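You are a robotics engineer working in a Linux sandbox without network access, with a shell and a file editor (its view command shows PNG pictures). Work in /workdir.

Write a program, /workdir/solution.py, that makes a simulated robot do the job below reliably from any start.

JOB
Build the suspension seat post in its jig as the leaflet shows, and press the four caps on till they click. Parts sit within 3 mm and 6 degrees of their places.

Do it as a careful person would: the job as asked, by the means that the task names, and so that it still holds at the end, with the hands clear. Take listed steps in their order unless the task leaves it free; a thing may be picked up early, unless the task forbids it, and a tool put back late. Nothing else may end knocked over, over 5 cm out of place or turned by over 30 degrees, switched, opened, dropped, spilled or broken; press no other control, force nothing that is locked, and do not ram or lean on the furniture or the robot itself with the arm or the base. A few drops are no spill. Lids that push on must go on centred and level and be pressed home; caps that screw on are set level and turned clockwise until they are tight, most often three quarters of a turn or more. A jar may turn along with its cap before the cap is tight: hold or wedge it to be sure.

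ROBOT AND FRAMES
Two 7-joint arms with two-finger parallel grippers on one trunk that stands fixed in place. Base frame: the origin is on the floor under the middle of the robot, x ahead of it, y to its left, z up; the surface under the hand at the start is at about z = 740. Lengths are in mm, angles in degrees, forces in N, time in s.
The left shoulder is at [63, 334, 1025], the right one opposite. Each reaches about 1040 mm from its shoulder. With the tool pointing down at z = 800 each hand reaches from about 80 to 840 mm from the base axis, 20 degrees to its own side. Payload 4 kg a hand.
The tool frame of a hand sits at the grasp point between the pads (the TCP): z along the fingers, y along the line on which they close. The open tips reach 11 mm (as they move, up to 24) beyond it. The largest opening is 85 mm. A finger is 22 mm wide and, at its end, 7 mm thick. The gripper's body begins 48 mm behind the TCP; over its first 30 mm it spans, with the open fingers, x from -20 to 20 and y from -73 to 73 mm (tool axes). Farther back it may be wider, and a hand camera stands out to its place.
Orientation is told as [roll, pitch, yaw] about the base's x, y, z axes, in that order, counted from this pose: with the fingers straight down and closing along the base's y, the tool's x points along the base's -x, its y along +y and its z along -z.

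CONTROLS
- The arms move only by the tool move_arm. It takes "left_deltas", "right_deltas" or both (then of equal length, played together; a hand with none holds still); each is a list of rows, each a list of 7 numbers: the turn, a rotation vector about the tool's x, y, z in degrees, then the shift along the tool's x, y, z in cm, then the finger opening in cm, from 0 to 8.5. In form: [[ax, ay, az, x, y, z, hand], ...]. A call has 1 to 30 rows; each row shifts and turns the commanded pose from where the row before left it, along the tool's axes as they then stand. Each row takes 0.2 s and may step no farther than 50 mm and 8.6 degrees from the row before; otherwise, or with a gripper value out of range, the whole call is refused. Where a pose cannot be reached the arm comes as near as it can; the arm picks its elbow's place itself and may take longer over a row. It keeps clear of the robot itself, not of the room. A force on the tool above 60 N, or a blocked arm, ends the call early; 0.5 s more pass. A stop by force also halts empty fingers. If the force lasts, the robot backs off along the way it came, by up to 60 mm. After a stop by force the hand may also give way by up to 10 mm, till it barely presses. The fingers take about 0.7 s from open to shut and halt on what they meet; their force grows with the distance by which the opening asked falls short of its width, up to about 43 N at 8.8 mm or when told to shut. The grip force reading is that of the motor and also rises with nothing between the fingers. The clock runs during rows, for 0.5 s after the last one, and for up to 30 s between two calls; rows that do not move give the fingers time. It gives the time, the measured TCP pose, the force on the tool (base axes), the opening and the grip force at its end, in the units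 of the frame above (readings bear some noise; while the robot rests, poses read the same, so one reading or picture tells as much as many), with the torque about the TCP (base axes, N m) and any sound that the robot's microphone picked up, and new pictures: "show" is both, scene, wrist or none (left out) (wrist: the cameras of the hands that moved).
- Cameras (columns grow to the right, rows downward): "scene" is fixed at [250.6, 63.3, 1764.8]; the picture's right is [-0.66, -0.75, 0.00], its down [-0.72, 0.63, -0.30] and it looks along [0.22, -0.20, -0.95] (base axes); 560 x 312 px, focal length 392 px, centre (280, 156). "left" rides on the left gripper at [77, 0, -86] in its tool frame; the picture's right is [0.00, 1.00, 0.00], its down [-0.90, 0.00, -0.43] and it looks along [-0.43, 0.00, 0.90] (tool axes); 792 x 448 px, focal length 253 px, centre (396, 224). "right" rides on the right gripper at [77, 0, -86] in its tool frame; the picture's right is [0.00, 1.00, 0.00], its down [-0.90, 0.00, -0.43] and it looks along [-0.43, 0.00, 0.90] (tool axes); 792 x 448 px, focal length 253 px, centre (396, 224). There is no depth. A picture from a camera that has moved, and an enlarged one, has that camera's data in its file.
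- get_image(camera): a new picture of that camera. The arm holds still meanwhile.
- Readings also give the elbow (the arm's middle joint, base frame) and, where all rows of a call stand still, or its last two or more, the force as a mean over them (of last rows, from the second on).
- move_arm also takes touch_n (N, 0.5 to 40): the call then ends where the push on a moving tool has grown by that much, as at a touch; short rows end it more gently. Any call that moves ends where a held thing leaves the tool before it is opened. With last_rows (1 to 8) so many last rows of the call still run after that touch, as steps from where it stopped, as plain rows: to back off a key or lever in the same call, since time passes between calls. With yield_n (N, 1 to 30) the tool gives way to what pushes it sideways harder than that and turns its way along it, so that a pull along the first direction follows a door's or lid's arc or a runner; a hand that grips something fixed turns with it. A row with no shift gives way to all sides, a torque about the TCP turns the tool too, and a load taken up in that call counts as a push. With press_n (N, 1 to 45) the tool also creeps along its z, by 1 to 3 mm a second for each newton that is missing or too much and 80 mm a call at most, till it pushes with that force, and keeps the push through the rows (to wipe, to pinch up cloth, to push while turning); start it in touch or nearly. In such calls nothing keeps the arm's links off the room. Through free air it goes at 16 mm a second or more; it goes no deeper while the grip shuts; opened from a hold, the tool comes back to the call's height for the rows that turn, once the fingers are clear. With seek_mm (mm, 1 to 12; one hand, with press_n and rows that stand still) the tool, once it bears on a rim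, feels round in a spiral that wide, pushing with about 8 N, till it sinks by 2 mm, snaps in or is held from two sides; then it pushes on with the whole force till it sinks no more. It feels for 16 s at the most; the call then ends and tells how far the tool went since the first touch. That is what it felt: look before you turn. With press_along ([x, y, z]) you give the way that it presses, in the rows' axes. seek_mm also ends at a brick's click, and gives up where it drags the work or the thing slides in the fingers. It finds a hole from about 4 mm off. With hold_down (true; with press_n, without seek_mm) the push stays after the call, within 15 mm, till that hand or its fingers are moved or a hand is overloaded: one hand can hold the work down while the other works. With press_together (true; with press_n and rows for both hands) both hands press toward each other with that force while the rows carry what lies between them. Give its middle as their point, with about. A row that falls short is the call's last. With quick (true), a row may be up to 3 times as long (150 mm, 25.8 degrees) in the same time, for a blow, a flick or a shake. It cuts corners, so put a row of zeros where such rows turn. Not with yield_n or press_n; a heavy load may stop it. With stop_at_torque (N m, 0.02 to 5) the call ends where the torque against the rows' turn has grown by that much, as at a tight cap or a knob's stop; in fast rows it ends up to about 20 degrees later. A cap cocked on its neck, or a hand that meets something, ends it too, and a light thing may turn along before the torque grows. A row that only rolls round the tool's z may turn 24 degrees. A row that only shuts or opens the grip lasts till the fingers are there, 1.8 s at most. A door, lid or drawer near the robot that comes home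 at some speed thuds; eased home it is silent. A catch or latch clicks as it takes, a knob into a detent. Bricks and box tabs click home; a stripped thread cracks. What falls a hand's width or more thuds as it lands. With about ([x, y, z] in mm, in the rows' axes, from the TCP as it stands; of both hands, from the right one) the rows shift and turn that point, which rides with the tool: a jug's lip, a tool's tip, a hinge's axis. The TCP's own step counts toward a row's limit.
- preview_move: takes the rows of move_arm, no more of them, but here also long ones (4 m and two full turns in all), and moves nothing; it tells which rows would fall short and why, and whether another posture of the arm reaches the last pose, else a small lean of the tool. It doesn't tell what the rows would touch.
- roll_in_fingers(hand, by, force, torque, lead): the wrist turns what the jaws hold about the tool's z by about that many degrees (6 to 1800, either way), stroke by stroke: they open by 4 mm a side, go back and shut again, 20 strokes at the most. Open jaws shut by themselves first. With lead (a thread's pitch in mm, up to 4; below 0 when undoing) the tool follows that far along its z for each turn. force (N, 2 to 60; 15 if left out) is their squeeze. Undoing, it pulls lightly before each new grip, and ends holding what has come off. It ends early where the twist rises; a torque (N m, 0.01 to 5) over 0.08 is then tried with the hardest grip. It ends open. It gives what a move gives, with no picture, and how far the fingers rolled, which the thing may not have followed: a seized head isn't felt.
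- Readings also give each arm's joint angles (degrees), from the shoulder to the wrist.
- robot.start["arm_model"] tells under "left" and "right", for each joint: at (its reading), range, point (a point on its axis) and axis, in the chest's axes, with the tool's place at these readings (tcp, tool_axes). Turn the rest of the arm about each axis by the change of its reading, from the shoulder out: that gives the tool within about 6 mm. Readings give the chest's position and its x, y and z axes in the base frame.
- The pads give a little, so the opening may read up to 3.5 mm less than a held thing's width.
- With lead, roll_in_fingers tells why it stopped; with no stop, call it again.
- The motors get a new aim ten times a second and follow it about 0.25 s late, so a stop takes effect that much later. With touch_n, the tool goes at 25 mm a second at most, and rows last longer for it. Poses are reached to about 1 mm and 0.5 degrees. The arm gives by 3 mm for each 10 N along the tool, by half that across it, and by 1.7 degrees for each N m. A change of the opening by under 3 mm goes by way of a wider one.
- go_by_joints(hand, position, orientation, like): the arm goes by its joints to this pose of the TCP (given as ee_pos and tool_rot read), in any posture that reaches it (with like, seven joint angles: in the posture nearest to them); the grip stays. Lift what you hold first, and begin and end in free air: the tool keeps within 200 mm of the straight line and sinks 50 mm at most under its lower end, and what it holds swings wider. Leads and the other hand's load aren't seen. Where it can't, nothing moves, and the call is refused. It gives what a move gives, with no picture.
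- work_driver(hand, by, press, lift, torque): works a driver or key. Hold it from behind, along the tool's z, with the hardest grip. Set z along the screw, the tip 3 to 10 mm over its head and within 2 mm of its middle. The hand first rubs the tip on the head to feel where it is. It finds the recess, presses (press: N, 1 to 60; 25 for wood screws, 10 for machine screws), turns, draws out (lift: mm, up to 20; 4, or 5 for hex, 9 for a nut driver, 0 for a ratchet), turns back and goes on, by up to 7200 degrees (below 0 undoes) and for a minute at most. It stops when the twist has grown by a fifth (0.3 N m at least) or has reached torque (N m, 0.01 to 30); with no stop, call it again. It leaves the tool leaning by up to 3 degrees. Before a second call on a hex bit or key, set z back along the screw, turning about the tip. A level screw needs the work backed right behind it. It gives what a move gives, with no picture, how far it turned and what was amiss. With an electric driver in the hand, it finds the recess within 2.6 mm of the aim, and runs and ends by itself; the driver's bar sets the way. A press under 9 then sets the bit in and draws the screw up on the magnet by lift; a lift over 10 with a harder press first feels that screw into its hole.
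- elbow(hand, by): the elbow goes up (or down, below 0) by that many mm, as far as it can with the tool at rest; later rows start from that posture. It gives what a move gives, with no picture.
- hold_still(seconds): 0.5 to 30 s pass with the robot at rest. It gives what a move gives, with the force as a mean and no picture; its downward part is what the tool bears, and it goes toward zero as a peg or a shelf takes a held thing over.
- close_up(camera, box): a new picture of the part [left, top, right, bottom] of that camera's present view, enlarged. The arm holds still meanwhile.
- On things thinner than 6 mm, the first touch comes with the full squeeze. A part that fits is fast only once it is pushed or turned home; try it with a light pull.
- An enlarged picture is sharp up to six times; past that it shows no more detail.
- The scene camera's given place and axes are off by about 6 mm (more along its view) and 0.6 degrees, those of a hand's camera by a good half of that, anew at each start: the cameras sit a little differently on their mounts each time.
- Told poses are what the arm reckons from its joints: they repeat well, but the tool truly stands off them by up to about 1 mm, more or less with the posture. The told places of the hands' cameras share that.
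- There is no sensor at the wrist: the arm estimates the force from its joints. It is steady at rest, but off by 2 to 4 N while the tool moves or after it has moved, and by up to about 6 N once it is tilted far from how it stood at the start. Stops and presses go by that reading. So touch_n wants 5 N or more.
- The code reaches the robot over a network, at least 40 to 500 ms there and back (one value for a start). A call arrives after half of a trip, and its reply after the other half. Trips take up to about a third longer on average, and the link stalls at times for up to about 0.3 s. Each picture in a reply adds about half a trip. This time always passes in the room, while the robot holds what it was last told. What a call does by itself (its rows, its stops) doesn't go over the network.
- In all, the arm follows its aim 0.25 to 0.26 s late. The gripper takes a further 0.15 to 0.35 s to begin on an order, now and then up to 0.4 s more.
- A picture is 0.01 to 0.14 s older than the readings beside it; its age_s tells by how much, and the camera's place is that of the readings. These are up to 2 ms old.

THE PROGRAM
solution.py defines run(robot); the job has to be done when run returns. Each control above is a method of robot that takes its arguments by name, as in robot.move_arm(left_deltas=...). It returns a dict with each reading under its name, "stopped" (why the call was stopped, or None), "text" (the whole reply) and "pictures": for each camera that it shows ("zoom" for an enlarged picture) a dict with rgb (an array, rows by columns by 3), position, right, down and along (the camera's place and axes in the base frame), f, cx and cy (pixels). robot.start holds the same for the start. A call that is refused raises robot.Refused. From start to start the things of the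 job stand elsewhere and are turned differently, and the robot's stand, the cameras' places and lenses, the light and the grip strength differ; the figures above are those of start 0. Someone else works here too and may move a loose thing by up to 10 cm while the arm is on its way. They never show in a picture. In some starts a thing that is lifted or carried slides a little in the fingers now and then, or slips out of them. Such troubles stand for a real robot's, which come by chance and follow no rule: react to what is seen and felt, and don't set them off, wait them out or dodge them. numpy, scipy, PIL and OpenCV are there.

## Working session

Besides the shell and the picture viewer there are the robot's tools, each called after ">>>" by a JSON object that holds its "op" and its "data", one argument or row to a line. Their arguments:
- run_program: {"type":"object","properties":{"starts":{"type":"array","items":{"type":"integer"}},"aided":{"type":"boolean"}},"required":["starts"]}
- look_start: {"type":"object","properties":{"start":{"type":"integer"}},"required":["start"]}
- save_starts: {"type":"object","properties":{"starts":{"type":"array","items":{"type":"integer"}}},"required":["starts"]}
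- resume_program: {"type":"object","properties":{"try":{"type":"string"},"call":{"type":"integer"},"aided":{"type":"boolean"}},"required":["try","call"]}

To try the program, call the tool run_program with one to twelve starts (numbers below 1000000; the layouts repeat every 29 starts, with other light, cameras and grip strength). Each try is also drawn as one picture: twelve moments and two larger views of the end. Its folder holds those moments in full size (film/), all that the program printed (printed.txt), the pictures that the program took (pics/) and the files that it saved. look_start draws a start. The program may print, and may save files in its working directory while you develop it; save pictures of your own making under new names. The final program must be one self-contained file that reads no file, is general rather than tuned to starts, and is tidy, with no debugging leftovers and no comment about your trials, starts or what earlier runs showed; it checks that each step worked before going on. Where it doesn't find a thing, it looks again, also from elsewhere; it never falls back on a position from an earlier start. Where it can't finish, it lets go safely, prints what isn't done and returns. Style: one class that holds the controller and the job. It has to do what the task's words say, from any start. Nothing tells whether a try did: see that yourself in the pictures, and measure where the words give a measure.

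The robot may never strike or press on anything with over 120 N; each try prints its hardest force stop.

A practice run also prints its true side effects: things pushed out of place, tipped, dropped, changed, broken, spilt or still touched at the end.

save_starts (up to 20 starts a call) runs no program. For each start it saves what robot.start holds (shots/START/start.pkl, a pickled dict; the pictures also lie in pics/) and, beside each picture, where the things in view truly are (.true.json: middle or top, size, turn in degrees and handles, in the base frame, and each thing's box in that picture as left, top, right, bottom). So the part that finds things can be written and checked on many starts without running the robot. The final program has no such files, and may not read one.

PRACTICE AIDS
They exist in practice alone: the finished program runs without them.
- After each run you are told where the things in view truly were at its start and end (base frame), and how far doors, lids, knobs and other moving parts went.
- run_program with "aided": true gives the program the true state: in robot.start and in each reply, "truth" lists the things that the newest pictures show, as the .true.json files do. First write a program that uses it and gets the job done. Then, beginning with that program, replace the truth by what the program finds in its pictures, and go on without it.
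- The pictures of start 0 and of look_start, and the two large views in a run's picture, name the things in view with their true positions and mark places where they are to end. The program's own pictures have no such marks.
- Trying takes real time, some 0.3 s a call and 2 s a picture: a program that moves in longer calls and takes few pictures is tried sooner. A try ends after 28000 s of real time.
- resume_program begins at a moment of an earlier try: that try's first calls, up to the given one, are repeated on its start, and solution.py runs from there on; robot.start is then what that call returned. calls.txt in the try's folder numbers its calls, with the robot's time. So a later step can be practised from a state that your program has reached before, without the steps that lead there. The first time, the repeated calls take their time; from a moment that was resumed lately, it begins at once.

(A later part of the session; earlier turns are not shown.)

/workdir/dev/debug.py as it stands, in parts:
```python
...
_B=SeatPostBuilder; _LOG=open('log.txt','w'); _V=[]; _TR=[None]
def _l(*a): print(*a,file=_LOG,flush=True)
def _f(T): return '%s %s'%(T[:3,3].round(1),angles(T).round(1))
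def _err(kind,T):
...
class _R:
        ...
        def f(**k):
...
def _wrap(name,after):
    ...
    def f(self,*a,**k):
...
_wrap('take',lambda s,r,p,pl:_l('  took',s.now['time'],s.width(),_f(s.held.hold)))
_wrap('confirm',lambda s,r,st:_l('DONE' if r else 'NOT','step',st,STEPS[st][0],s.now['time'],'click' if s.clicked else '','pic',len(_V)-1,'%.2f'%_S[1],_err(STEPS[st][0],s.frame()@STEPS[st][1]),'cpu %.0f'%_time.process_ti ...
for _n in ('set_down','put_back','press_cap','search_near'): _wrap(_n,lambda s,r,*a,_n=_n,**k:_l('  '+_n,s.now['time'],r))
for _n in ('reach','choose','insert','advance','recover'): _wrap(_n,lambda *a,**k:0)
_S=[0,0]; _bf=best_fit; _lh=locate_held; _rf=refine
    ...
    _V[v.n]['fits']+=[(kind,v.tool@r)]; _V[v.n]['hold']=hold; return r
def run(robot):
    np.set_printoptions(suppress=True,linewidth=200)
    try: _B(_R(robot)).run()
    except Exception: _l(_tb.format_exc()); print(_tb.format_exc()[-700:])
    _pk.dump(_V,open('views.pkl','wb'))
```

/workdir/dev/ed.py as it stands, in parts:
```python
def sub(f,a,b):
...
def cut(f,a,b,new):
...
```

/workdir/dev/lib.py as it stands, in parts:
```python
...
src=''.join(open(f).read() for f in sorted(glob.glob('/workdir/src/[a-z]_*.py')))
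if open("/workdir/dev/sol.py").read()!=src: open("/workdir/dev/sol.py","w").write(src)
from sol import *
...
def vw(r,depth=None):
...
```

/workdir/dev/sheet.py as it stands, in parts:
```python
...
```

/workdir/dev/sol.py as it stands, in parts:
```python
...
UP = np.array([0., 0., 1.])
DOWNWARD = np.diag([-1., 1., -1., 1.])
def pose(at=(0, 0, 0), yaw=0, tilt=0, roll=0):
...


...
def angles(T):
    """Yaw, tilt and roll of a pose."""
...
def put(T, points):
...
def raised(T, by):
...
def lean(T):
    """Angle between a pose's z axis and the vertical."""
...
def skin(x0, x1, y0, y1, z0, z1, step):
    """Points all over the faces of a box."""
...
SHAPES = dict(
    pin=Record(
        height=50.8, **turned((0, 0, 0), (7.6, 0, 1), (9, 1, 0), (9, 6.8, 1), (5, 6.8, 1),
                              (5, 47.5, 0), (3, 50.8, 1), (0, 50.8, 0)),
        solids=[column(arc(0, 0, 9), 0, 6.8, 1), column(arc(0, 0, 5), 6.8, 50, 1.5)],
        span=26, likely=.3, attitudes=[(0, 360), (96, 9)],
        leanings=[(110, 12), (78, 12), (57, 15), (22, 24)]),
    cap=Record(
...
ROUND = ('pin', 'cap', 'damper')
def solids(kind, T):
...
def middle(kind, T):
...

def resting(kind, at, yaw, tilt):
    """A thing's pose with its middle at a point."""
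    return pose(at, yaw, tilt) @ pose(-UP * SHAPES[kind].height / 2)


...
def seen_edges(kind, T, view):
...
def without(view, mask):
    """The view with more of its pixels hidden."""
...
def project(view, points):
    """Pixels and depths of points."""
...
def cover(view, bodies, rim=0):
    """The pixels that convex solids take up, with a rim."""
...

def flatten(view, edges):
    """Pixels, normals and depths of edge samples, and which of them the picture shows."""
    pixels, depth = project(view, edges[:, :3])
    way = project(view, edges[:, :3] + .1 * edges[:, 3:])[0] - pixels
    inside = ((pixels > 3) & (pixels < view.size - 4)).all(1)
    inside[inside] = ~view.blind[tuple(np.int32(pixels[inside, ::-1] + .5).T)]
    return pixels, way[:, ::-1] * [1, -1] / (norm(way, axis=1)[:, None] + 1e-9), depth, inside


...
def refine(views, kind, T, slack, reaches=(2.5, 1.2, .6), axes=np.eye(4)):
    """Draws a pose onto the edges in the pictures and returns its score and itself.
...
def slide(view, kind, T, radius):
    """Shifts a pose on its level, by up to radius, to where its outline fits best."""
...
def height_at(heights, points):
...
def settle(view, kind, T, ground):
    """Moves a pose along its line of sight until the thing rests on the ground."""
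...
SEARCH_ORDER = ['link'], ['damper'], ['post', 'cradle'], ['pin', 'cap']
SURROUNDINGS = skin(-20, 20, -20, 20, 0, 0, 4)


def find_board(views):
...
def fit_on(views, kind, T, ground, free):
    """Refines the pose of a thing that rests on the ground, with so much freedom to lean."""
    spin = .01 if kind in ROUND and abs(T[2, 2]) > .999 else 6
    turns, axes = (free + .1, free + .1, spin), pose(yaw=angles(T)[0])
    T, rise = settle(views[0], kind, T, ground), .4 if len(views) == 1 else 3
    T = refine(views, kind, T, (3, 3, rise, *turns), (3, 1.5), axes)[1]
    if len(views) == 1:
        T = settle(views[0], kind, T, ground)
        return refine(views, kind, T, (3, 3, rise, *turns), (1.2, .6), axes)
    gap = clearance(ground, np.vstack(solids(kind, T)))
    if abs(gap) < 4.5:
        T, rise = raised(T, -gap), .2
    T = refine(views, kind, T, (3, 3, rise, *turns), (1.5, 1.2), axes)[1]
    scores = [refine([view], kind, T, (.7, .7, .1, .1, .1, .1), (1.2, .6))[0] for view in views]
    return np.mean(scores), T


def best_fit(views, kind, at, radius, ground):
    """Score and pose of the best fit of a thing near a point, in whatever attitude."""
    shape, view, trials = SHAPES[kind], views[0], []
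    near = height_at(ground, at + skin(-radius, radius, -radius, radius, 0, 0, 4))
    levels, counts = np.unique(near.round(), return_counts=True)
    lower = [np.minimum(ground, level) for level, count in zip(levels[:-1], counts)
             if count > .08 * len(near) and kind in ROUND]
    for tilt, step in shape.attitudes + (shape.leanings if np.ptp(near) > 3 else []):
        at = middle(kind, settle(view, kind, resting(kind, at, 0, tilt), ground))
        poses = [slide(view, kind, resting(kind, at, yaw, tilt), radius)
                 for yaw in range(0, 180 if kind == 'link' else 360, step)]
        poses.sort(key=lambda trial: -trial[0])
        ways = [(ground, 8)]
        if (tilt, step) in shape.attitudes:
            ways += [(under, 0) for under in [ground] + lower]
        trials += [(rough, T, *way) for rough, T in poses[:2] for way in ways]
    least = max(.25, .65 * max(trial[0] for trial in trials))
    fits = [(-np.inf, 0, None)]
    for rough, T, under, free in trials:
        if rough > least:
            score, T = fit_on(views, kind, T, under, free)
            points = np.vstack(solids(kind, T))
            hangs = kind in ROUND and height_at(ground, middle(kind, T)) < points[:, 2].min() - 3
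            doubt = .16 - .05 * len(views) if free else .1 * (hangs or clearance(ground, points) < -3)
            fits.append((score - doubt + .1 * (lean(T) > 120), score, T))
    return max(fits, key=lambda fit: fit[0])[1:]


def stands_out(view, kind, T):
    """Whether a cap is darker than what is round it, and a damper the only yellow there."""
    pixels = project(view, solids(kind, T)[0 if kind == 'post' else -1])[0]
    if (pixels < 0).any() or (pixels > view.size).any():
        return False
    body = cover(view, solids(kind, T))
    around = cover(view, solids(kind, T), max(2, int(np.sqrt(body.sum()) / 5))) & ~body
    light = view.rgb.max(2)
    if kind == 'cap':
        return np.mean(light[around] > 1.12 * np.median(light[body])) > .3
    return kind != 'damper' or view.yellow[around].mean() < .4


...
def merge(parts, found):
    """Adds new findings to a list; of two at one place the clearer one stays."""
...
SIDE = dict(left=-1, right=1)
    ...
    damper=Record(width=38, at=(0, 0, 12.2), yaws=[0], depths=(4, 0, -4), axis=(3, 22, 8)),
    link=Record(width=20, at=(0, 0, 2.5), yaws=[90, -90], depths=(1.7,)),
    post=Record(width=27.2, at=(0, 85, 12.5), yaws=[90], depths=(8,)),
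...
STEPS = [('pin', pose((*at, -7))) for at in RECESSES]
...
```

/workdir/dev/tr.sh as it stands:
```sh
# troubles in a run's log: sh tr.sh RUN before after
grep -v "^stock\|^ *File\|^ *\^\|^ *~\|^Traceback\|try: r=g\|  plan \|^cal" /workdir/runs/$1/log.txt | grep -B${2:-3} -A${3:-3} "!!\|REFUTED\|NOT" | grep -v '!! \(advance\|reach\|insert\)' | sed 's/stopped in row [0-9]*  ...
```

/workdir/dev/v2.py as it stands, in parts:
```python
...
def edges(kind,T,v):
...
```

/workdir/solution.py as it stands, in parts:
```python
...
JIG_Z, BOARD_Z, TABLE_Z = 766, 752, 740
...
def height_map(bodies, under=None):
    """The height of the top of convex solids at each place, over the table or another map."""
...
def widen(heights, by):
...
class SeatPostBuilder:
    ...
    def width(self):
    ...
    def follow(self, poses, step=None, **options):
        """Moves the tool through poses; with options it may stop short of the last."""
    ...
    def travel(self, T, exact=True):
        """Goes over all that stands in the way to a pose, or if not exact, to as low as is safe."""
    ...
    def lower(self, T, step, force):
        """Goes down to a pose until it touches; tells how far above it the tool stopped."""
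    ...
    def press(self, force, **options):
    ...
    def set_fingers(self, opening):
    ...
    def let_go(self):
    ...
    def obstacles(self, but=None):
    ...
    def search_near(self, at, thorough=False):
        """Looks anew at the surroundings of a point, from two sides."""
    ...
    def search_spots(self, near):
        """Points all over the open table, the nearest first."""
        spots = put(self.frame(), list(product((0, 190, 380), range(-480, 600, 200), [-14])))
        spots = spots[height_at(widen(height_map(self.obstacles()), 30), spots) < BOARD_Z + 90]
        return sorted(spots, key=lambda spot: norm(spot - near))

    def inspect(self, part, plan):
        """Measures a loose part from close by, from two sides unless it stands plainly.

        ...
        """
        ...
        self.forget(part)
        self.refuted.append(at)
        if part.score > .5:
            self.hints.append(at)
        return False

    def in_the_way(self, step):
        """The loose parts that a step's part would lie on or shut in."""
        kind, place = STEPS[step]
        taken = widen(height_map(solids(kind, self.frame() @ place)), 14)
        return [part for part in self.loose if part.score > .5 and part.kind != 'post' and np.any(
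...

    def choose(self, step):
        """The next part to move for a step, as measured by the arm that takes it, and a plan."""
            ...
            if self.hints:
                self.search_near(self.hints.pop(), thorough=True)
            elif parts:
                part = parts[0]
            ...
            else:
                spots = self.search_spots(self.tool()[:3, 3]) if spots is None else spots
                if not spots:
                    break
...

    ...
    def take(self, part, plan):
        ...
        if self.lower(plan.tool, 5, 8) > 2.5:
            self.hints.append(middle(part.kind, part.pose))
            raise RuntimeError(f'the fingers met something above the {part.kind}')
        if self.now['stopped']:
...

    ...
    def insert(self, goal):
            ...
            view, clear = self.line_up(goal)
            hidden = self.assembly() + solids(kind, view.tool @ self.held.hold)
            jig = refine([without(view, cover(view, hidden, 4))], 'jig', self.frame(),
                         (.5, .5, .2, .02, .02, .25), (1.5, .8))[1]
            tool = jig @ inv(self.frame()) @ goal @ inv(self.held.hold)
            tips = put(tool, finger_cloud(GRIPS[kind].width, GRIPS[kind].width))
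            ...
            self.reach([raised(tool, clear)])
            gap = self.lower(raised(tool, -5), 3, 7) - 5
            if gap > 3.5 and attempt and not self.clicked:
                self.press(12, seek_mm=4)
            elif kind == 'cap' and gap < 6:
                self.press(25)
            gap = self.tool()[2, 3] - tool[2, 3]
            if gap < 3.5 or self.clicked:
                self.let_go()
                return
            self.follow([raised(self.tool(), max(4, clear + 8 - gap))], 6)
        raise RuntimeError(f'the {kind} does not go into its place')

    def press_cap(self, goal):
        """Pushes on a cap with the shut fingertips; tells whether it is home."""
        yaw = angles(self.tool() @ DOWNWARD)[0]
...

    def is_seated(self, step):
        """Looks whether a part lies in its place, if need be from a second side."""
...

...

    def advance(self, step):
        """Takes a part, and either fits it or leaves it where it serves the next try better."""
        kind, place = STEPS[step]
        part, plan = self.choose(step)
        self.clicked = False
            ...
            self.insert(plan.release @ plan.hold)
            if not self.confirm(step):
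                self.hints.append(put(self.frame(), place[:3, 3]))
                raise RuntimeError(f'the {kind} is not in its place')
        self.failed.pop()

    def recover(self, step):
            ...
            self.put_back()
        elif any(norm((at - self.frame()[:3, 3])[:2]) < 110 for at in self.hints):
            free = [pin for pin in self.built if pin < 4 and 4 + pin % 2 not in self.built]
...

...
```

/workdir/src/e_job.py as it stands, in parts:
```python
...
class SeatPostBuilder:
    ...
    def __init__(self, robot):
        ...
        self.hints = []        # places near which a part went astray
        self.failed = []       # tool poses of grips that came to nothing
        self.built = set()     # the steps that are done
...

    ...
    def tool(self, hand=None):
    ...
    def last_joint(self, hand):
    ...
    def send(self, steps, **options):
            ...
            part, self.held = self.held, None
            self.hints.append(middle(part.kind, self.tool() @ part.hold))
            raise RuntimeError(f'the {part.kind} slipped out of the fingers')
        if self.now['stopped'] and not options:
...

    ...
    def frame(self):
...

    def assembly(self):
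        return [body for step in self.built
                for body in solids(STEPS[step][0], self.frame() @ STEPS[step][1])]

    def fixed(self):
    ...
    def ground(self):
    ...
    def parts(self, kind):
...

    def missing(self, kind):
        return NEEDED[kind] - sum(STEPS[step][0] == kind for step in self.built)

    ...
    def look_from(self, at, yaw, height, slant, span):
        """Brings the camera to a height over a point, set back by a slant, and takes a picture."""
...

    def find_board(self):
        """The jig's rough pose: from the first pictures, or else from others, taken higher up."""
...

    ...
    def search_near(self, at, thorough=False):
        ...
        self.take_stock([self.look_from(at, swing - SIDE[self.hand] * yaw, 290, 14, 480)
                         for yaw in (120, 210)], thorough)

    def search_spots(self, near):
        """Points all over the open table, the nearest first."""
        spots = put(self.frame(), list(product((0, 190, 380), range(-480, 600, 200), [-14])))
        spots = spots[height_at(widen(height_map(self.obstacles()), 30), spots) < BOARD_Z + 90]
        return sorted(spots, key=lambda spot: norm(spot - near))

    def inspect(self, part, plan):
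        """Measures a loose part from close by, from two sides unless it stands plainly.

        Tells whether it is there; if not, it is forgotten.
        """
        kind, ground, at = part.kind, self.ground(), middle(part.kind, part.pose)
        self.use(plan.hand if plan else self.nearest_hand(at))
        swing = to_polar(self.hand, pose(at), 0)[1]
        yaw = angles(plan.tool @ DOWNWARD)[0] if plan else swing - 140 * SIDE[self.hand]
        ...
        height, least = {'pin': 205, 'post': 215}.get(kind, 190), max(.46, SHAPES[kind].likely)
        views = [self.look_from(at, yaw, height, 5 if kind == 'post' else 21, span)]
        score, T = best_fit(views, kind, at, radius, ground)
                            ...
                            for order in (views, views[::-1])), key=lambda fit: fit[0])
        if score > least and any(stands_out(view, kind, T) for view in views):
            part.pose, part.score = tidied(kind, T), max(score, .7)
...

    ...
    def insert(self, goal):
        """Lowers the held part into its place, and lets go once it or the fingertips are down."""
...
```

View /tmp/s.png

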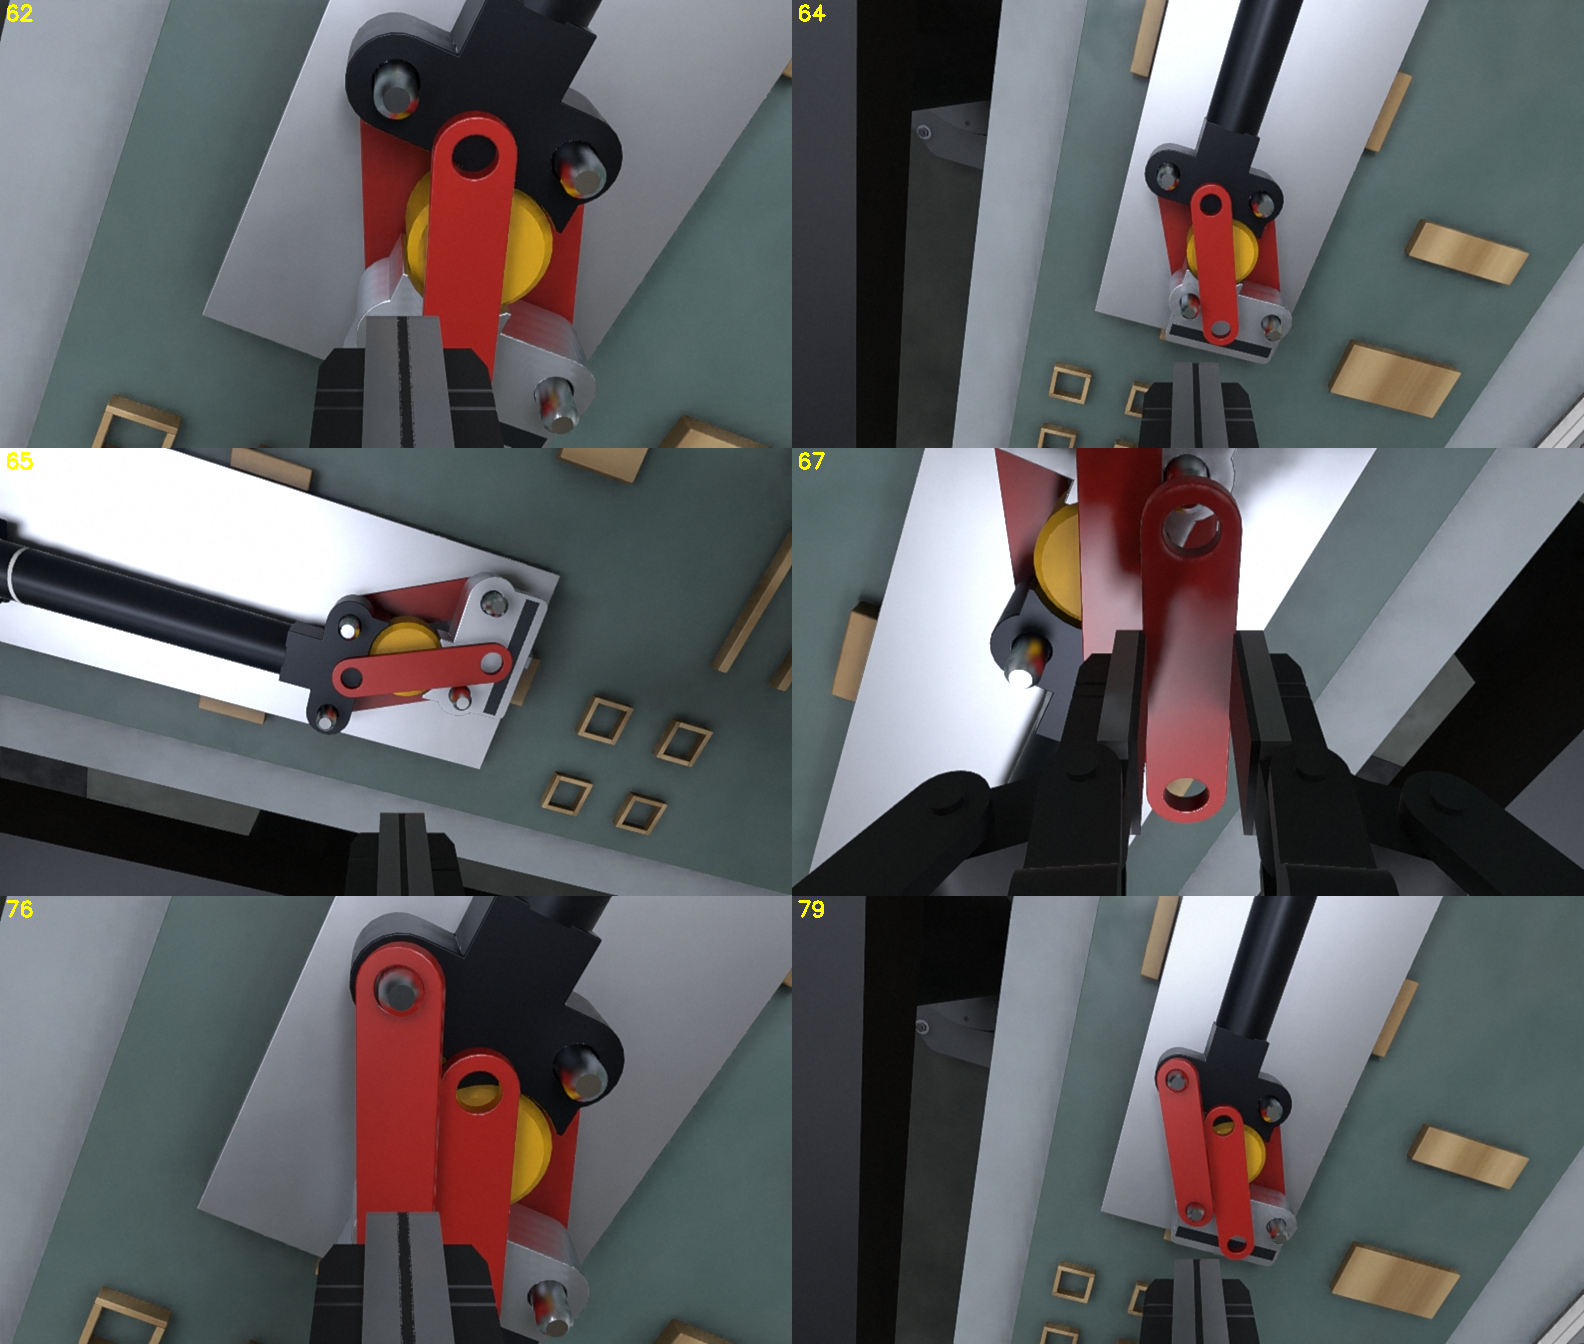

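```bash
cd /workdir; for r in 012_start1 013_start1 014_start20; do echo $r; grep -v "^stock\|  plan " runs/$r/log.txt | sed 's/stopped in row [0-9]* ([a-z]* hand): //; s/  */ /g' | cut -c1-200 | grep -B4 -A3 seek_mm; done; echo; for r in runs/01[2-4]_*; do case $r in *start22|*014_start4) continue;; esac; grep -v "^stock\|  plan " $r/log.txt | sed 's/stopped in row [0-9]* ([a-z]* hand): //; s/  */ /g' | cut -c1-150 | awk -v r=$r '/^ held/{n++; if(n==2){print r; print h; print m; print $0} h=$0} /touch_n.: 7/{m=$0} /took/{n=0}'; done
```

```text
012_start1
 held cap pic 57 0.63 shift [ 0.4 -0. -0.6] turn [-0. 0. -0.] ERR [1.1 0.1 1.4] tilt 0/5 prior ERR [0.7 0. 0.7] tilt 0/5
 mv 534.9 {} [387.8, 109.5, 833.6] F [0.8, -0.1, 0.3] w 17.7 ["left joints allow a turn about the tool's z of: [270.0, -200.0]"]
 mv 536.2 {} [388.3, 108.3, 833.7] F [0.6, -1.2, 0.1] w 17.7 ["left joints allow a turn about the tool's z of: [270.0, -200.0]"]
 mv 538.3 {'touch_n': 7} [388.6, 109.5, 825.7] F [1.0, -0.2, 1.3] w 17.7 the force on the tool changed ["left joints allow a turn about the tool's z of: [270.0, -200.0]"]
 mv 555.9 {'press_n': 12, 'seek_mm': 4} [388.9, 108.5, 825.6] F [1.9, 0.6, 4.7] w 17.7 ["left joints allow a turn about the tool's z of: [270.0, -210.0]", 'the left tool went since the first touch: [0
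 mv 557.6 {} [387.8, 108.7, 839.1] F [0.9, -1.1, -1.0] w 17.7 ["left joints allow a turn about the tool's z of: [270.0, -210.0]"]
 mv 559.2 {} [388.4, 109.9, 842.1] F [0.6, -0.5, 0.3] w 17.7 ["left joints allow a turn about the tool's z of: [270.0, -200.0]"]
 held cap pic 58 0.62 shift [ 0.8 -0. -1. ] turn [ 0. -1.3 -0. ] ERR [1.4 0.1 1.9] tilt 1/5 prior ERR [0.6 0.1 0.9] tilt 0/5
 mv 561.7 {} [386.7, 109.0, 833.3] F [1.2, -0.6, 0.9] w 17.7 ["left joints allow a turn about the tool's z of: [270.0, -200.0]"]
 mv 562.8 {} [387.7, 109.1, 832.5] F [0.8, 0.8, 0.0] w 17.7 ["left joints allow a turn about the tool's z of: [280.0, -200.0]"]
 mv 564.8 {'touch_n': 7} [387.8, 109.0, 825.8] F [0.2, 0.2, -0.5] w 17.7 the force on the tool changed ["left joints allow a turn about the tool's z of: [280.0, -200.0]"]
 mv 582.2 {'press_n': 12, 'seek_mm': 4} [388.4, 105.6, 826.4] F [0.7, 7.4, 6.2] w 17.7 ["left joints allow a turn about the tool's z of: [270.0, -200.0]", 'the left tool went since the first touch: [0
 mv 583.8 {} [387.8, 101.3, 838.7] F [-0.1, 0.7, -1.6] w 17.7 ["left joints allow a turn about the tool's z of: [270.0, -200.0]"]
 !! insert 583.8 the cap does not go into its place
 mv 585.2 {} [387.1, 102.2, 868.4] F [1.6, 0.7, -0.3] w 17.7 ["left joints allow a turn about the tool's z of: [280.0, -210.0]"]
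013_start1
 held pin pic 27 0.49 shift [-7.8 0. 9.2] turn [ 0.3 -1.4 0. ] ERR [ 1.5 -0.3 2.6] tilt 2/0 prior ERR [ 9.3 -0.4 11.8] tilt 0/0
 mv 220.5 {'touch_n': 7} [426.9, 46.1, 821.3] F [0.9, -2.2, 0.7] w 9.9 the force on the tool changed 
 held pin pic 28 0.62 shift [ 0.1 0.1 -0. ] turn [-0. 0. -0.] ERR [ 1.1 -0.4 2.6] tilt 0/2 prior ERR [ 1. -0.3 2.6] tilt 0/2
 mv 228.2 {'touch_n': 7} [426.8, 46.2, 821.4] F [2.5, 0.6, 1.5] w 9.9 the force on the tool changed 
 mv 245.8 {'press_n': 12, 'seek_mm': 4} [429.0, 45.3, 819.3] F [-3.4, 5.2, 7.2] w 9.9 ['the left tool went since the first touch: [2.3, -1.0, -2.2]']
DONE step 3 pin 249.8 pic 29 0.80 ERR [-0.2 0.4 -0.1] tilt 0/0 cpu 59
 inspect link pic 30 0.75 [ 434.7 -125.5 761.3] [-0.2 0. 0.1] ERR [-0.3 -0.5 0.3] tilt 0/0
 mv 261.3 {'touch_n': 8} [434.6, -133.1, 785.5] F [0.5, -0.5, 0.1] w 32.6 
014_start20
 held post pic 61 0.60 shift [-0.1 -0.7 -0. ] turn [-0.1 0. -0.1] ERR [0.9 0.3 1.7] tilt 1/4 prior ERR [0.4 0.2 1.7] tilt 1/4
 mv 432.3 {'touch_n': 7} [515.8, 43.8, 802.6] F [0.3, 2.7, -2.1] w 26.8 the force on the tool changed 
 held post pic 62 0.61 shift [ 0.1 -0.2 -0. ] turn [-0.1 0. -0. ] ERR [ 1. -0. 1.7] tilt 0/4 prior ERR [0.7 0.1 1.8] tilt 0/4
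 mv 441.1 {'touch_n': 7} [515.4, 45.1, 805.9] F [0.5, 0.4, -1.4] w 26.8 the force on the tool changed 
 mv 453.9 {'press_n': 12, 'seek_mm': 4} [512.8, 44.4, 800.1] F [1.8, -0.4, -0.4] w 27.3 it sank and bears again, or is ['the left tool went since the first touch: [-3.2, -0.1, -5.6]']
DONE step 6 post 457.4 pic 63 0.77 ERR [ 2.5 -0.7 -1. ] tilt 0/0 cpu 116
 inspect cradle pic 64 0.94 [ 680.1 -133.3 761.2] [-180. -0. -0.] ERR [0.1 0.2 0.2] tilt 0/0
 mv 478.3 {'touch_n': 8} [698.6, -140.6, 793.7] F [0.6, 0.5, 1.3] w 52.8 

runs/012_start1
 held cap pic 56 0.71 shift [ 0.5 -0.2 -6.9] turn [ 0. -9.5 -0. ] ERR [ 0.6 -0.4 -0.1] tilt 10/5 prior ERR [-0.7 -0.5 -6.9] tilt 0/5
 mv 527.5 {'touch_n': 7} [388.7, 110.4, 825.7] F [1.3, -1.2, 1.1] w 17.7 the force on the tool changed ["left joints allow a turn about the tool's z o
 held cap pic 57 0.63 shift [ 0.4 -0. -0.6] turn [-0. 0. -0.] ERR [1.1 0.1 1.4] tilt 0/5 prior ERR [0.7 0. 0.7] tilt 0/5
runs/012_start29
 held damper pic 44 0.83 shift [ 0.2 0.2 -0.6] turn [ 0.4 0.2 -0. ] ERR [-0.1 0.5 0. ] tilt 1/1 prior ERR [-0.3 0.4 -0.5] tilt 0/1
 mv 357.5 {'touch_n': 7} [380.3, -171.4, 824.7] F [1.1, 0.6, -0.3] w 37.6 the force on the tool changed ["right joints allow a turn about the tool's z
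 held damper pic 45 0.84 shift [-0.2 0. 0.3] turn [ 0. -0.1 -0. ] ERR [-0.2 0.4 -0. ] tilt 0/0 prior ERR [-0.2 0.6 0.2] tilt 0/0
runs/012_start37
 held pin pic 17 0.62 shift [-0.6 0.1 1.7] turn [-0.1 0.9 0. ] ERR [-1. -1.2 -2.5] tilt 1/0 prior ERR [-0.4 -0.5 -1. ] tilt 0/0
 mv 123.4 {'touch_n': 7} [294.4, -87.6, 813.8] F [-0.5, -0.8, 0.3] w 10.0 the force on the tool changed ["right joints allow a turn about the tool's z
 held pin pic 18 0.57 shift [ 2.3 -0. -3.4] turn [ 0.1 -2.5 -0. ] ERR [0.7 0.6 0.6] tilt 3/1 prior ERR [-1.4 -1.5 -2.2] tilt 0/1
runs/013_start1
 held pin pic 27 0.49 shift [-7.8 0. 9.2] turn [ 0.3 -1.4 0. ] ERR [ 1.5 -0.3 2.6] tilt 2/0 prior ERR [ 9.3 -0.4 11.8] tilt 0/0
 mv 220.5 {'touch_n': 7} [426.9, 46.1, 821.3] F [0.9, -2.2, 0.7] w 9.9 the force on the tool changed 
 held pin pic 28 0.62 shift [ 0.1 0.1 -0. ] turn [-0. 0. -0.] ERR [ 1.1 -0.4 2.6] tilt 0/2 prior ERR [ 1. -0.3 2.6] tilt 0/2
runs/013_start12
 held pin pic 17 0.55 shift [-0.3 -0. -0. ] turn [-0. -0. 0.] ERR [-0.3 -0.1 -0.4] tilt 0/1 prior ERR [ 0. -0.1 -0.4] tilt 0/1
 mv 117.9 {'touch_n': 7} [294.2, -39.5, 814.9] F [0.6, 0.1, 2.9] w 9.9 the force on the tool changed 
 held pin pic 18 0.53 shift [-0. -0. -0.] turn [ 0. -0. -0.] ERR [-0.5 0.2 -0.3] tilt 0/0 prior ERR [-0.4 0.2 -0.3] tilt 0/0
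runs/014_start12
 held pin pic 17 0.47 shift [-0.1 -0.1 -0. ] turn [ 0. -0. -0.] ERR [-1.1 -0.1 -0.4] tilt 0/0 prior ERR [-1. -0.2 -0.4] tilt 0/0
 mv 118.8 {'touch_n': 7} [292.5, -39.7, 813.3] F [0.3, 0.9, 0.3] w 9.9 the force on the tool changed 
 held pin pic 18 0.46 shift [-0. -0. 0.] turn [ 0. -0. -0.] ERR [-0.9 -0.3 -0.5] tilt 0/0 prior ERR [-0.9 -0.3 -0.5] tilt 0/0
runs/014_start20
 held pin pic 17 0.49 shift [-0.3 -0.5 0. ] turn [ 0. -0. 0.] ERR [ 1.2 0.6 -0.5] tilt 0/0 prior ERR [ 0.8 0.3 -0.5] tilt 0/0
 mv 116.9 {'touch_n': 7} [491.7, -39.3, 813.4] F [-0.1, 0.3, 0.8] w 9.9 the force on the tool changed 
 held pin pic 18 0.53 shift [-0. -0.1 0. ] turn [-0. -0. -0.] ERR [ 1. 0.3 -0.7] tilt 0/0 prior ERR [ 0.9 0.3 -0.6] tilt 0/0
runs/014_start20
 held post pic 61 0.60 shift [-0.1 -0.7 -0. ] turn [-0.1 0. -0.1] ERR [0.9 0.3 1.7] tilt 1/4 prior ERR [0.4 0.2 1.7] tilt 1/4
 mv 432.3 {'touch_n': 7} [515.8, 43.8, 802.6] F [0.3, 2.7, -2.1] w 26.8 the force on the tool changed 
 held post pic 62 0.61 shift [ 0.1 -0.2 -0. ] turn [-0.1 0. -0. ] ERR [ 1. -0. 1.7] tilt 0/4 prior ERR [0.7 0.1 1.8] tilt 0/4
```

```bash
cd /workdir; cp -r src /tmp/src_014; cat dev/ed.py dev/mk.sh; cat > /tmp/e1.py <<'EOF'
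import sys; sys.path.insert(0,'/workdir/dev')
from ed import *
G,V,S,M,J=['src/%s.py'%n for n in ('a_geometry','b_vision','c_search','d_motion','e_job')]
sub(G,'''def resting(kind, at, yaw, tilt):
    """A thing's pose with its middle at a point."""
    return pose(at, yaw, tilt) @''','''def resting(kind, at, yaw, tilt, roll=0):
    """A thing's pose with its middle at a point."""
    return pose(at, yaw, tilt, roll) @''')
sub(G,"leanings=[(110, 12), (78, 12), (57, 15), (22, 24)]),","leanings=[(110, 12), (78, 12), (57, 15), (22, 24), (11, 40)]),")
sub(V,'''def flatten(view, edges):''','''def outlines(view, parts):
    """The pixels on the edges of parts, given as pairs of kind and pose."""
    mask = np.zeros(view.rgb.shape[:2], np.uint8)
    for kind, T in parts:
        pixels, depth = project(view, seen_edges(kind, T, view)[:, :3])
        for pixel in np.int32(pixels + .5).tolist():
            cv2.circle(mask, pixel, round(1.1 * view.f / depth.mean()), 1, -1)
    return mask > 0


def flatten(view, edges):''')
sub(S,'''    T, rise = settle(views[0], kind, T, ground), .4 if len(views) == 1 else 3
''','''    rise = .4 if len(views) == 1 else 3
''')
sub(S,"score, T = fit_on(views, kind, T, under, free)","score, T = fit_on(views, kind, settle(view, kind, T, under), under, free)")
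sub(S,'''def stands_out(''','''def find_stray(views, kind, seeds, ground, fitted):
    """Score and pose of a thing that hangs anyhow on the fitted parts; two views tell its height."""
    shape, trials = SHAPES[kind], []
    views = [without(view, outlines(view, fitted)) for view in views]
    turns = [(yaw, tilt, 0) for tilt, step in shape.attitudes + shape.leanings
             for yaw in range(0, 180 if kind == 'link' else 360, step)]
    if kind not in ROUND:
        turns = [(yaw, *slope) for yaw, _, _ in turns for slope in SLOPES]
    for seed, turn in product(seeds, turns):
        T, near = resting(kind, seed, *turn), height_at(ground, seed + SURROUNDINGS * 2)
        for level in np.arange(near.min(), near.max() + 7, 15):
            rough, T = slide(views[0], kind, raised(T, level - solids(kind, T)[0][:, 2].min()), 17)
            if rough > .25:
                trials.append((rough + slide(views[1], kind, T, 3)[0], T))
            T = resting(kind, seed, *turn)
    fits = [(-np.inf, 0, None)]
    for _, T in sorted(trials, key=lambda trial: -trial[0])[:25]:
        for free in (8, 0) if abs(T[2, 2]) > .999 else (8,):
            slack = (4, 4, 8, free + .1, free + .1, 4)
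            score, S = fit_on(views, kind, refine(views, kind, T, slack, (4, 3))[1], ground, free)
            if all(other != kind or norm(middle(kind, S) - middle(kind, place)) > 5
                   for other, place in fitted):
                fits.append((score - .05 * bool(free), score, S))
    return max(fits, key=lambda fit: fit[0])[1:]


def stands_out(''')
sub(S,"SURROUNDINGS = skin(-20, 20, -20, 20, 0, 0, 4)\n","SURROUNDINGS = skin(-20, 20, -20, 20, 0, 0, 4)\nSLOPES = [(0, 0), (0, 11), (0, -11), (0, 24), (0, -24), (18, 0), (-18, 0)]\n")
sub(M,"yaws=[90, -90], depths=(1.7,))","yaws=[90, -90], depths=(1.7, .5))")
sub(J,'''        self.failed = []       # tool''','''        self.astray = set()    # the kinds of such parts
        self.failed = []       # tool''')
sub(J,'''            self.hints.append(middle(part.kind, self.tool() @ part.hold))
''','''            self.note_loss(part.kind, self.tool() @ part.hold)
''')
sub(J,'''    def assembly(self):
        return [body for step in self.built
                for body in solids(STEPS[step][0], self.frame() @ STEPS[step][1])]
''','''    def on_plate(self, at, margin=0):
        x, y, _ = put(inv(self.frame()), at)
        return abs(x) < 60 + margin and -68 - margin < y < 90 + margin

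    def fitted(self):
        return [(STEPS[step][0], self.frame() @ STEPS[step][1]) for step in self.built]

    def assembly(self):
        return [body for part in self.fitted() for body in solids(*part)]
''')
sub(J,'''    def missing(self, kind):''','''    def note_loss(self, kind, T):
        self.hints.append(middle(kind, T))
        self.astray.add(kind)

    def missing(self, kind):''')
sub(J,'''    def find_board(self):''','''    def seen_jig(self, view, bodies=()):
        """The jig's pose as a close view shows it, past the assembly and other solids."""
        view = without(view, cover(view, [*self.assembly(), *bodies], 4))
        return refine([view], 'jig', self.frame(), (.5, .5, .2, .02, .02, .25), (1.5, .8))[1]

    def jig_views(self, at, yaw, height, slant, span):
        """Views of a point on the jig from two sides, each set right by the jig's edges."""
        for _ in range(2):
            view = self.look_from(at, yaw, height, slant, span)
            view.camera = self.frame() @ inv(self.seen_jig(view)) @ view.camera
            yield view
            yaw += np.copysign(85, -SIDE[self.hand] * self.last_joint(self.hand))

    def find_board(self):''')
sub(J,'''                         for yaw in (120, 210)], thorough)
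''','''                         for yaw in (120, 210)], thorough)
        if self.on_plate(at, 60):
            self.search_jig()

    def search_jig(self):
        """Looks on the assembly for the parts that went astray and are not accounted for."""
        jig, views = self.frame(), []
        seeds = put(jig, list(product(range(-60, 61, 30), range(-75, 76, 30), [0])))
        for kind in self.astray:
            if sum(part.score > .6 for part in self.parts(kind)) < self.missing(kind):
                yaw = angles(self.tool() @ DOWNWARD)[0]
                views = views or list(self.jig_views(put(jig, UP * 20), yaw, 230, 13, 330))
                score, T = find_stray(views, kind, seeds, self.ground(), self.fitted())
                if score > .4:
                    self.loose = merge(self.loose, [Record(kind=kind, pose=T, score=score)])
''')
cut(J,'''        views = [self.look_from(at, yaw, height, 5 if''','''        if score > least and any(stands_out''','''        if self.on_plate(at):
            views = list(self.jig_views(at, yaw, height, 18, span + 40))
            score, T = find_stray(views, kind, [at], ground, self.fitted())
        else:
            views = [self.look_from(at, yaw, height, 5 if kind == 'post' else 21, span)]
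            score, T = best_fit(views, kind, at, radius, ground)
            around = height_at(ground, (middle(kind, T) if score else at) + SURROUNDINGS)
            if score < least + .1 or lean(T) > 2 or kind in ROUND and np.ptp(around) > 3:
                turn = np.copysign(70, -SIDE[self.hand] * self.last_joint(self.hand))
                views.append(self.look_from(at, yaw + turn, height, 21, span))
                score, T = max((best_fit(order, kind, at, radius, ground)
                                for order in (views, views[::-1])), key=lambda fit: fit[0])
''')
EOF
python /tmp/e1.py; grep -n "stands_out(view, kind, T) for view" -B3 -A3 src/e_job.py
```

```text
def sub(f,a,b):
    f='/workdir/'+f; s=open(f).read(); assert s.count(a)==1,(f,a,s.count(a)); open(f,'w').write(s.replace(a,b))
def cut(f,a,b,new):
    f='/workdir/'+f; s=open(f).read(); i=s.index(a); j=s.index(b,i) if b else len(s); open(f,'w').write(s[:i]+new+s[j:])
cd /workdir; if [ "$1" = clean ]; then cat src/[a-z]_*.py > solution.py; else cat src/[a-z]_*.py dev/debug.py > solution.py; fi; python -m py_compile solution.py && wc -l solution.py
324-                views.append(self.look_from(at, yaw + turn, height, 21, span))
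325-                score, T = max((best_fit(order, kind, at, radius, ground)
326-                                for order in (views, views[::-1])), key=lambda fit: fit[0])
327:        if score > least and any(stands_out(view, kind, T) for view in views):
328-            part.pose, part.score = tidied(kind, T), max(score, .7)
329-            self.loose = merge(self.loose, [])
330-            return True
```

```bash
cd /workdir; cat > /tmp/e2.py <<'EOF'
import sys; sys.path.insert(0,'/workdir/dev')
from ed import *
G,V,S,M,J=['src/%s.py'%n for n in ('a_geometry','b_vision','c_search','d_motion','e_job')]
sub(J,'''        self.refuted.append(at)
        if part.score > .5:
            self.hints.append(at)
''','''        self.refuted.append(at)
        if part.score > .5:
            self.note_loss(kind, part.pose)
''')
cut(J,'''        """The loose parts that a step's part would lie on or shut in."""''','''    def choose(''','''        """The loose parts on the plate, and those that a step's part would lie on or shut in."""
        kind, place = STEPS[step]
        taken = widen(height_map(solids(kind, self.frame() @ place)), 14)
        return [part for part in self.loose if part.score > .5 and part.kind != 'post' and (
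            self.on_plate(middle(part.kind, part.pose))
            or np.any(height_at(taken, np.vstack(solids(part.kind, part.pose))) > TABLE_Z))]

''')
sub(J,'''                self.search_near(self.hints.pop(), thorough=True)
''','''                at = self.hints.pop()
                self.hints = [other for other in self.hints if norm(other - at) > 60]
                self.search_near(at, thorough=True)
''')
sub(J,'''                spots = self.search_spots(self.tool()[:3, 3]) if spots is None else spots
''','''                self.astray.add(kind)
                spots = self.search_spots(self.tool()[:3, 3]) if spots is None else spots
''')
sub(J,'''        """Points all over the open table, the nearest first."""''','''        """The jig, and then points all over the open table, the nearest first."""''')
sub(J,'''        return sorted(spots, key=lambda spot: norm(spot - near))''','''        return [self.frame()[:3, 3], *sorted(spots, key=lambda spot: norm(spot - near))]''')
sub(J,'''            self.hints.append(middle(part.kind, part.pose))
            raise RuntimeError(f'the fingers met''','''            self.note_loss(part.kind, part.pose)
            raise RuntimeError(f'the fingers met''')
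cut(J,'''            hidden = self.assembly() + solids''','''            tool = jig @ inv''','''            jig = self.seen_jig(view, solids(kind, view.tool @ self.held.hold))
''')
cut(J,'''            gap = self.lower(raised(tool, -5), 3, 7) - 5''','''    def press_cap''','''            gap = self.lower(raised(tool, -5), 3, 7) - 5
            if kind == 'cap' or gap > 1.5:
                self.press(25 if kind == 'cap' and gap < 6 else 10 if kind == 'link' else 16)
            if attempt == 2 and self.tool()[2, 3] - tool[2, 3] > 3.5 and not self.clicked:
                self.press(12, seek_mm=4)
            gap = self.tool()[2, 3] - tool[2, 3]
            if gap < 3.5 or self.clicked:
                self.let_go()
                return
            self.follow([raised(self.tool(), max(4, clear + 8 - gap))], 6)
        self.note_loss(kind, goal)
        raise RuntimeError(f'the {kind} does not go into its place')

''')
cut(J,'''    def is_seated(''','''    def advance(''','''    def is_seated(self, step, felt):
        """Looks whether a part lies in its place; one view may do if it was felt to go home."""
        kind, place = STEPS[step]
        goal, yaw, views = self.frame() @ place, angles(self.tool() @ DOWNWARD)[0], []
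        at = middle(kind, goal)
        for view in self.jig_views(at, yaw, 180, 21, 4 * SHAPES[kind].span + 70):
            views.append(view)
            slack = (1, 1, .5, 1, 1, 1) if len(views) == 1 else (2, 2, 3, 5, 5, 2)
            score, T = refine(views, kind, goal, slack)
            if (felt or len(views) == 2) and score > .4 and lean(T) < 5:
                if norm((middle(kind, T) - at) * [1, 1, 1.4]) < 3:
                    return True
        return False

    def confirm(self, step, felt=False):
        """Counts a step as done or not by where its part lies; a cap has to be home, too."""
        kind, place = STEPS[step]
        done = self.is_seated(step, felt)
        if kind == 'cap':
            done = self.clicked or done and self.press_cap(self.frame() @ place)
        self.built = self.built | {step} if done else self.built - {step}
        if not done:
            self.note_loss(kind, self.frame() @ place)
        return done

''')
sub(J,'''        kind, place = STEPS[step]
        part, plan = self.choose(step)''','''        part, plan = self.choose(step)''')
sub(J,'''            if not self.confirm(step):
                self.hints.append(put(self.frame(), place[:3, 3]))
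                raise RuntimeError(f'the {kind} is not in its place')''','''            if not self.confirm(step, felt=True):
                raise RuntimeError(f'the {part.kind} is not in its place')''')
sub(J,'''        elif any(norm((at - self.frame()[:3, 3])[:2]) < 110 for at in self.hints):''','''        if any(self.on_plate(at, 45) for at in self.hints):''')
EOF
python /tmp/e2.py; python - <<'EOF'
import re
s=open('/workdir/dev/debug.py').read()
s=s.replace("_wrap('confirm',lambda s,r,st:","_wrap('confirm',lambda s,r,st,**k:")
s=s.replace("'press_cap','search_near')","'press_cap','search_near','search_jig')")
s=s.replace("def run(robot):","""_fs=find_stray; _SEEN=[]
def find_stray(views,kind,seeds,ground,fitted):
    t=_time.process_time(); r=_fs(views,kind,seeds,ground,fitted); _S[0]=r[0]
    _l('  stray',kind,'pics',[v.n for v in views],'seeds',len(seeds),'%.2f'%r[0],r[1] is not None and _f(r[1]),_err(kind,r[1]),'cpu %.0f'%(_time.process_time()-t))
    for v in views: _V[v.n]['camera']=v.camera.copy(); _V[v.n]['fits']+=[(kind,r[1])]*(r[1] is not None)
    _V[views[0].n].setdefault('stray',[]).append((kind,np.array(seeds),fitted)); return r
_DROP=0
if _DROP:
    import random as _rn
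    _ins0=_B.insert; _done=set()
    def _drop(self,goal):
        step=min(set(range(len(STEPS)))-self.built)
        if step in _done or _rn.random()>_DROP: return _ins0(self,goal)
        _done.add(step); held=self.held
        near=_rn.choice([3,10,25,40]); at=goal[:3,3]
        g=pose(at+[_rn.uniform(-near,near),_rn.uniform(-near,near),0],_rn.uniform(-near,near)*.5)@pose(-at)@goal
        outline=np.vstack(solids(held.kind,g))
        clear=np.max(height_at(widen(height_map(self.obstacles()),14),outline)-outline[:,2])
        self.travel(raised(g@inv(held.hold),clear+17))
        _l('FORCED DROP step',step,held.kind,near)
        self.set_fingers(self.width()+12); self.set_fingers(0)
    _B.insert=_drop
def run(robot):""")
open('/workdir/dev/debug.py','w').write(s)
EOF
cat > dev/mk.sh <<'EOF'
cd /workdir; if [ "$1" = clean ]; then cat src/[a-z]_*.py > solution.py; else cat src/[a-z]_*.py dev/debug.py | sed "s/^_DROP=0/_DROP=${1:-0}/" > solution.py; fi; python -m py_compile solution.py && wc -l solution.py
EOF
cat > dev/s1.py <<'EOF'
# seated check statistics on saved confirm views
from lib import *
import re
for run in sys.argv[1:]:
    V=views(run); out=[]
    for l in open(f'/workdir/runs/{run}/log.txt'):
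        m=re.match(r'(DONE|NOT) step (\d+) (\w+) \S+ \w* pic (\d+)',l)
        if not m: continue
        step,n=int(m[2]),int(m[4]); r=V[n]; v=vw(r); kind,place=STEPS[step]; J=r['jig'][r['hand']]
        asm=[b for s in r['built'] for b in solids(STEPS[s][0],J@STEPS[s][1])]
        Js=refine([without(v,cover(v,asm,4))],'jig',J,(.5,.5,.2,.02,.02,.25),(1.5,.8))[1]
        s0,T0=refine([v],kind,J@place,(1,1,.5,1,1,1))
        v.camera=J@inv(Js)@v.camera
        s,T=refine([v],kind,J@place,(1,1,.5,1,1,1)); d=middle(kind,T)-middle(kind,J@place)
        out.append('%s%d %.2f/%.1f/%.0f(%.1f)'%(m[1][0],step,s,norm(d*[1,1,1.4]),lean(T),norm(middle(kind,T0)-middle(kind,J@place))))
    print(run,' '.join(out))
EOF
cd dev; python s1.py 014_start11 014_start12 014_start14 014_start16 014_start20 014_start21 014_start23 014_start25 014_start4; nproc
```

```text
014_start11 D0 0.78/0.6/0(0.9) D1 0.77/0.5/0(0.6) D2 0.78/0.2/0(0.5) D3 0.68/0.5/0(0.3) D4 0.71/1.2/1(0.8) D5 0.72/0.6/1(0.7) D6 0.75/0.7/0(0.4) D7 0.84/0.8/1(0.8) D8 0.76/0.6/1(0.3) D9 0.77/0.7/1(0.7) D10 0.74/0.5/1(0.3) D11 0.86/0.3/0(0.1) D12 0.79/0.1/0(0.3) D13 0.92/0.8/0(1.1) D14 0.93/0.5/0(0.9)
014_start12 D0 0.68/0.4/0(0.2) D1 0.73/0.5/0(0.5) D2 0.66/0.2/1(0.3) D3 0.74/0.2/0(0.5) D4 0.66/0.8/1(0.7) D5 0.68/0.8/0(0.5) D6 0.74/0.2/1(0.3) D7 0.79/0.7/1(1.0) D8 0.72/1.3/0(1.3) D9 0.66/0.4/1(0.6) D10 0.73/0.6/1(1.1) D11 0.94/0.5/0(0.4) D12 0.87/0.3/0(0.6) D13 0.93/0.4/0(0.4) N14 0.11/1.7/0(1.6) D14 0.94/0.6/0(1.1)
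014_start14 D0 0.74/0.6/0(0.6) D1 0.69/0.5/0(0.5) D2 0.60/0.3/0(1.1) D3 0.79/0.1/0(0.1) D4 0.71/1.0/1(0.8) D5 0.69/0.6/1(0.7) D6 0.77/0.6/0(0.6) D7 0.85/0.4/1(0.7) D8 0.77/0.8/1(0.8) D9 0.72/0.4/1(0.5) D10 0.69/0.2/0(0.4) D11 0.93/0.7/0(0.8) D12 0.92/0.1/0(0.1) D13 0.95/0.5/0(0.5) D14 0.96/0.6/0(0.2)
014_start16 D0 0.76/0.1/0(0.4) D1 0.75/0.2/0(0.1) D2 0.77/0.1/0(0.4) D3 0.76/0.4/0(0.4) D4 0.66/0.6/1(0.5) D5 0.66/0.5/1(0.6) D6 0.78/0.8/0(0.7) D7 0.82/0.7/1(0.5) D8 0.77/0.3/1(0.3) D9 0.70/0.6/0(0.6) D10 0.70/0.4/1(0.6) D11 0.93/0.3/0(0.6) D12 0.92/0.4/0(0.6) D13 0.93/0.3/0(0.5) D14 0.90/1.0/0(0.6)
014_start20 D0 0.75/0.2/0(0.3) D1 0.72/0.4/0(0.7) D2 0.76/0.2/0(0.2) D3 0.65/0.5/0(0.4) D4 0.68/0.5/1(0.4) D5 0.71/0.9/1(0.7) D6 0.76/1.2/1(1.5) D7 0.85/0.4/1(0.5) D8 0.72/0.9/0(0.9) D9 0.78/0.6/1(0.9) D10 0.78/0.4/1(0.6) D11 0.86/0.2/0(0.5) D12 0.80/0.3/0(0.7) D13 0.93/0.4/0(0.9) D14 0.94/0.6/0(1.0)
014_start21 D0 0.73/0.4/1(0.3) D1 0.72/0.3/0(0.5) D2 0.74/0.6/0(0.5) D3 0.79/0.3/0(0.4) D4 0.72/0.9/0(0.7) D5 0.64/0.4/1(0.2) D6 0.78/0.9/1(0.8) D7 0.83/0.9/1(0.6) D8 0.73/0.8/0(1.1) D9 0.71/0.2/0(0.3) D10 0.70/0.4/1(0.9) D11 0.93/0.3/0(0.3) D12 0.82/0.1/0(0.1) D13 0.90/0.3/0(0.1) D14 0.91/0.6/0(0.3)
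014_start23 D0 0.70/0.3/0(0.2) D1 0.74/0.7/0(0.8) D2 0.59/0.4/1(0.1) D3 0.80/0.2/0(0.9) D4 0.71/0.3/0(0.3) D5 0.63/0.3/1(0.9) D6 0.76/0.8/0(0.7) N7 0.14/2.3/1(2.2) D7 0.78/0.8/0(1.0) D8 0.60/0.7/0(0.8) D9 0.67/0.4/1(1.0) D10 0.69/0.7/1(1.0) D11 0.90/0.5/0(0.6) D12 0.87/0.1/0(0.2) D13 0.95/0.6/0(1.1) D14 0.89/0.6/0(0.7)
014_start25 D0 0.70/0.2/0(0.4) D1 0.72/0.4/1(0.8) D2 0.77/0.3/0(0.3) D3 0.77/0.1/0(0.2) D4 0.65/0.8/0(1.0) D5 0.66/0.1/1(0.2) D6 0.75/1.4/1(1.7) D7 0.81/0.4/1(0.7) D8 0.72/0.7/1(0.5) D9 0.73/0.7/1(0.3) D10 0.71/0.6/1(0.7) D11 0.89/0.6/0(0.9) D12 0.94/1.3/0(1.5) D13 0.91/0.5/0(1.1) D14 0.94/0.7/0(0.7)
014_start4 D0 0.75/0.2/0(0.3) D1 0.77/0.2/0(0.3) D2 0.78/0.5/0(0.6) D3 0.78/0.6/0(0.4) D4 0.62/0.8/0(0.7) D5 0.49/0.9/0(0.6) D6 0.76/0.9/0(0.6) N7 0.06/0.4/0(0.4) D7 0.79/1.1/1(1.2) D8 0.75/0.6/0(0.4) N9 0.06/0.6/1(0.6) D9 0.59/0.3/0(0.3) N10 0.07/1.5/0(1.0)
2
```

```bash
cd /workdir; sh dev/mk.sh 0.35
```

```text
1656 solution.py
```

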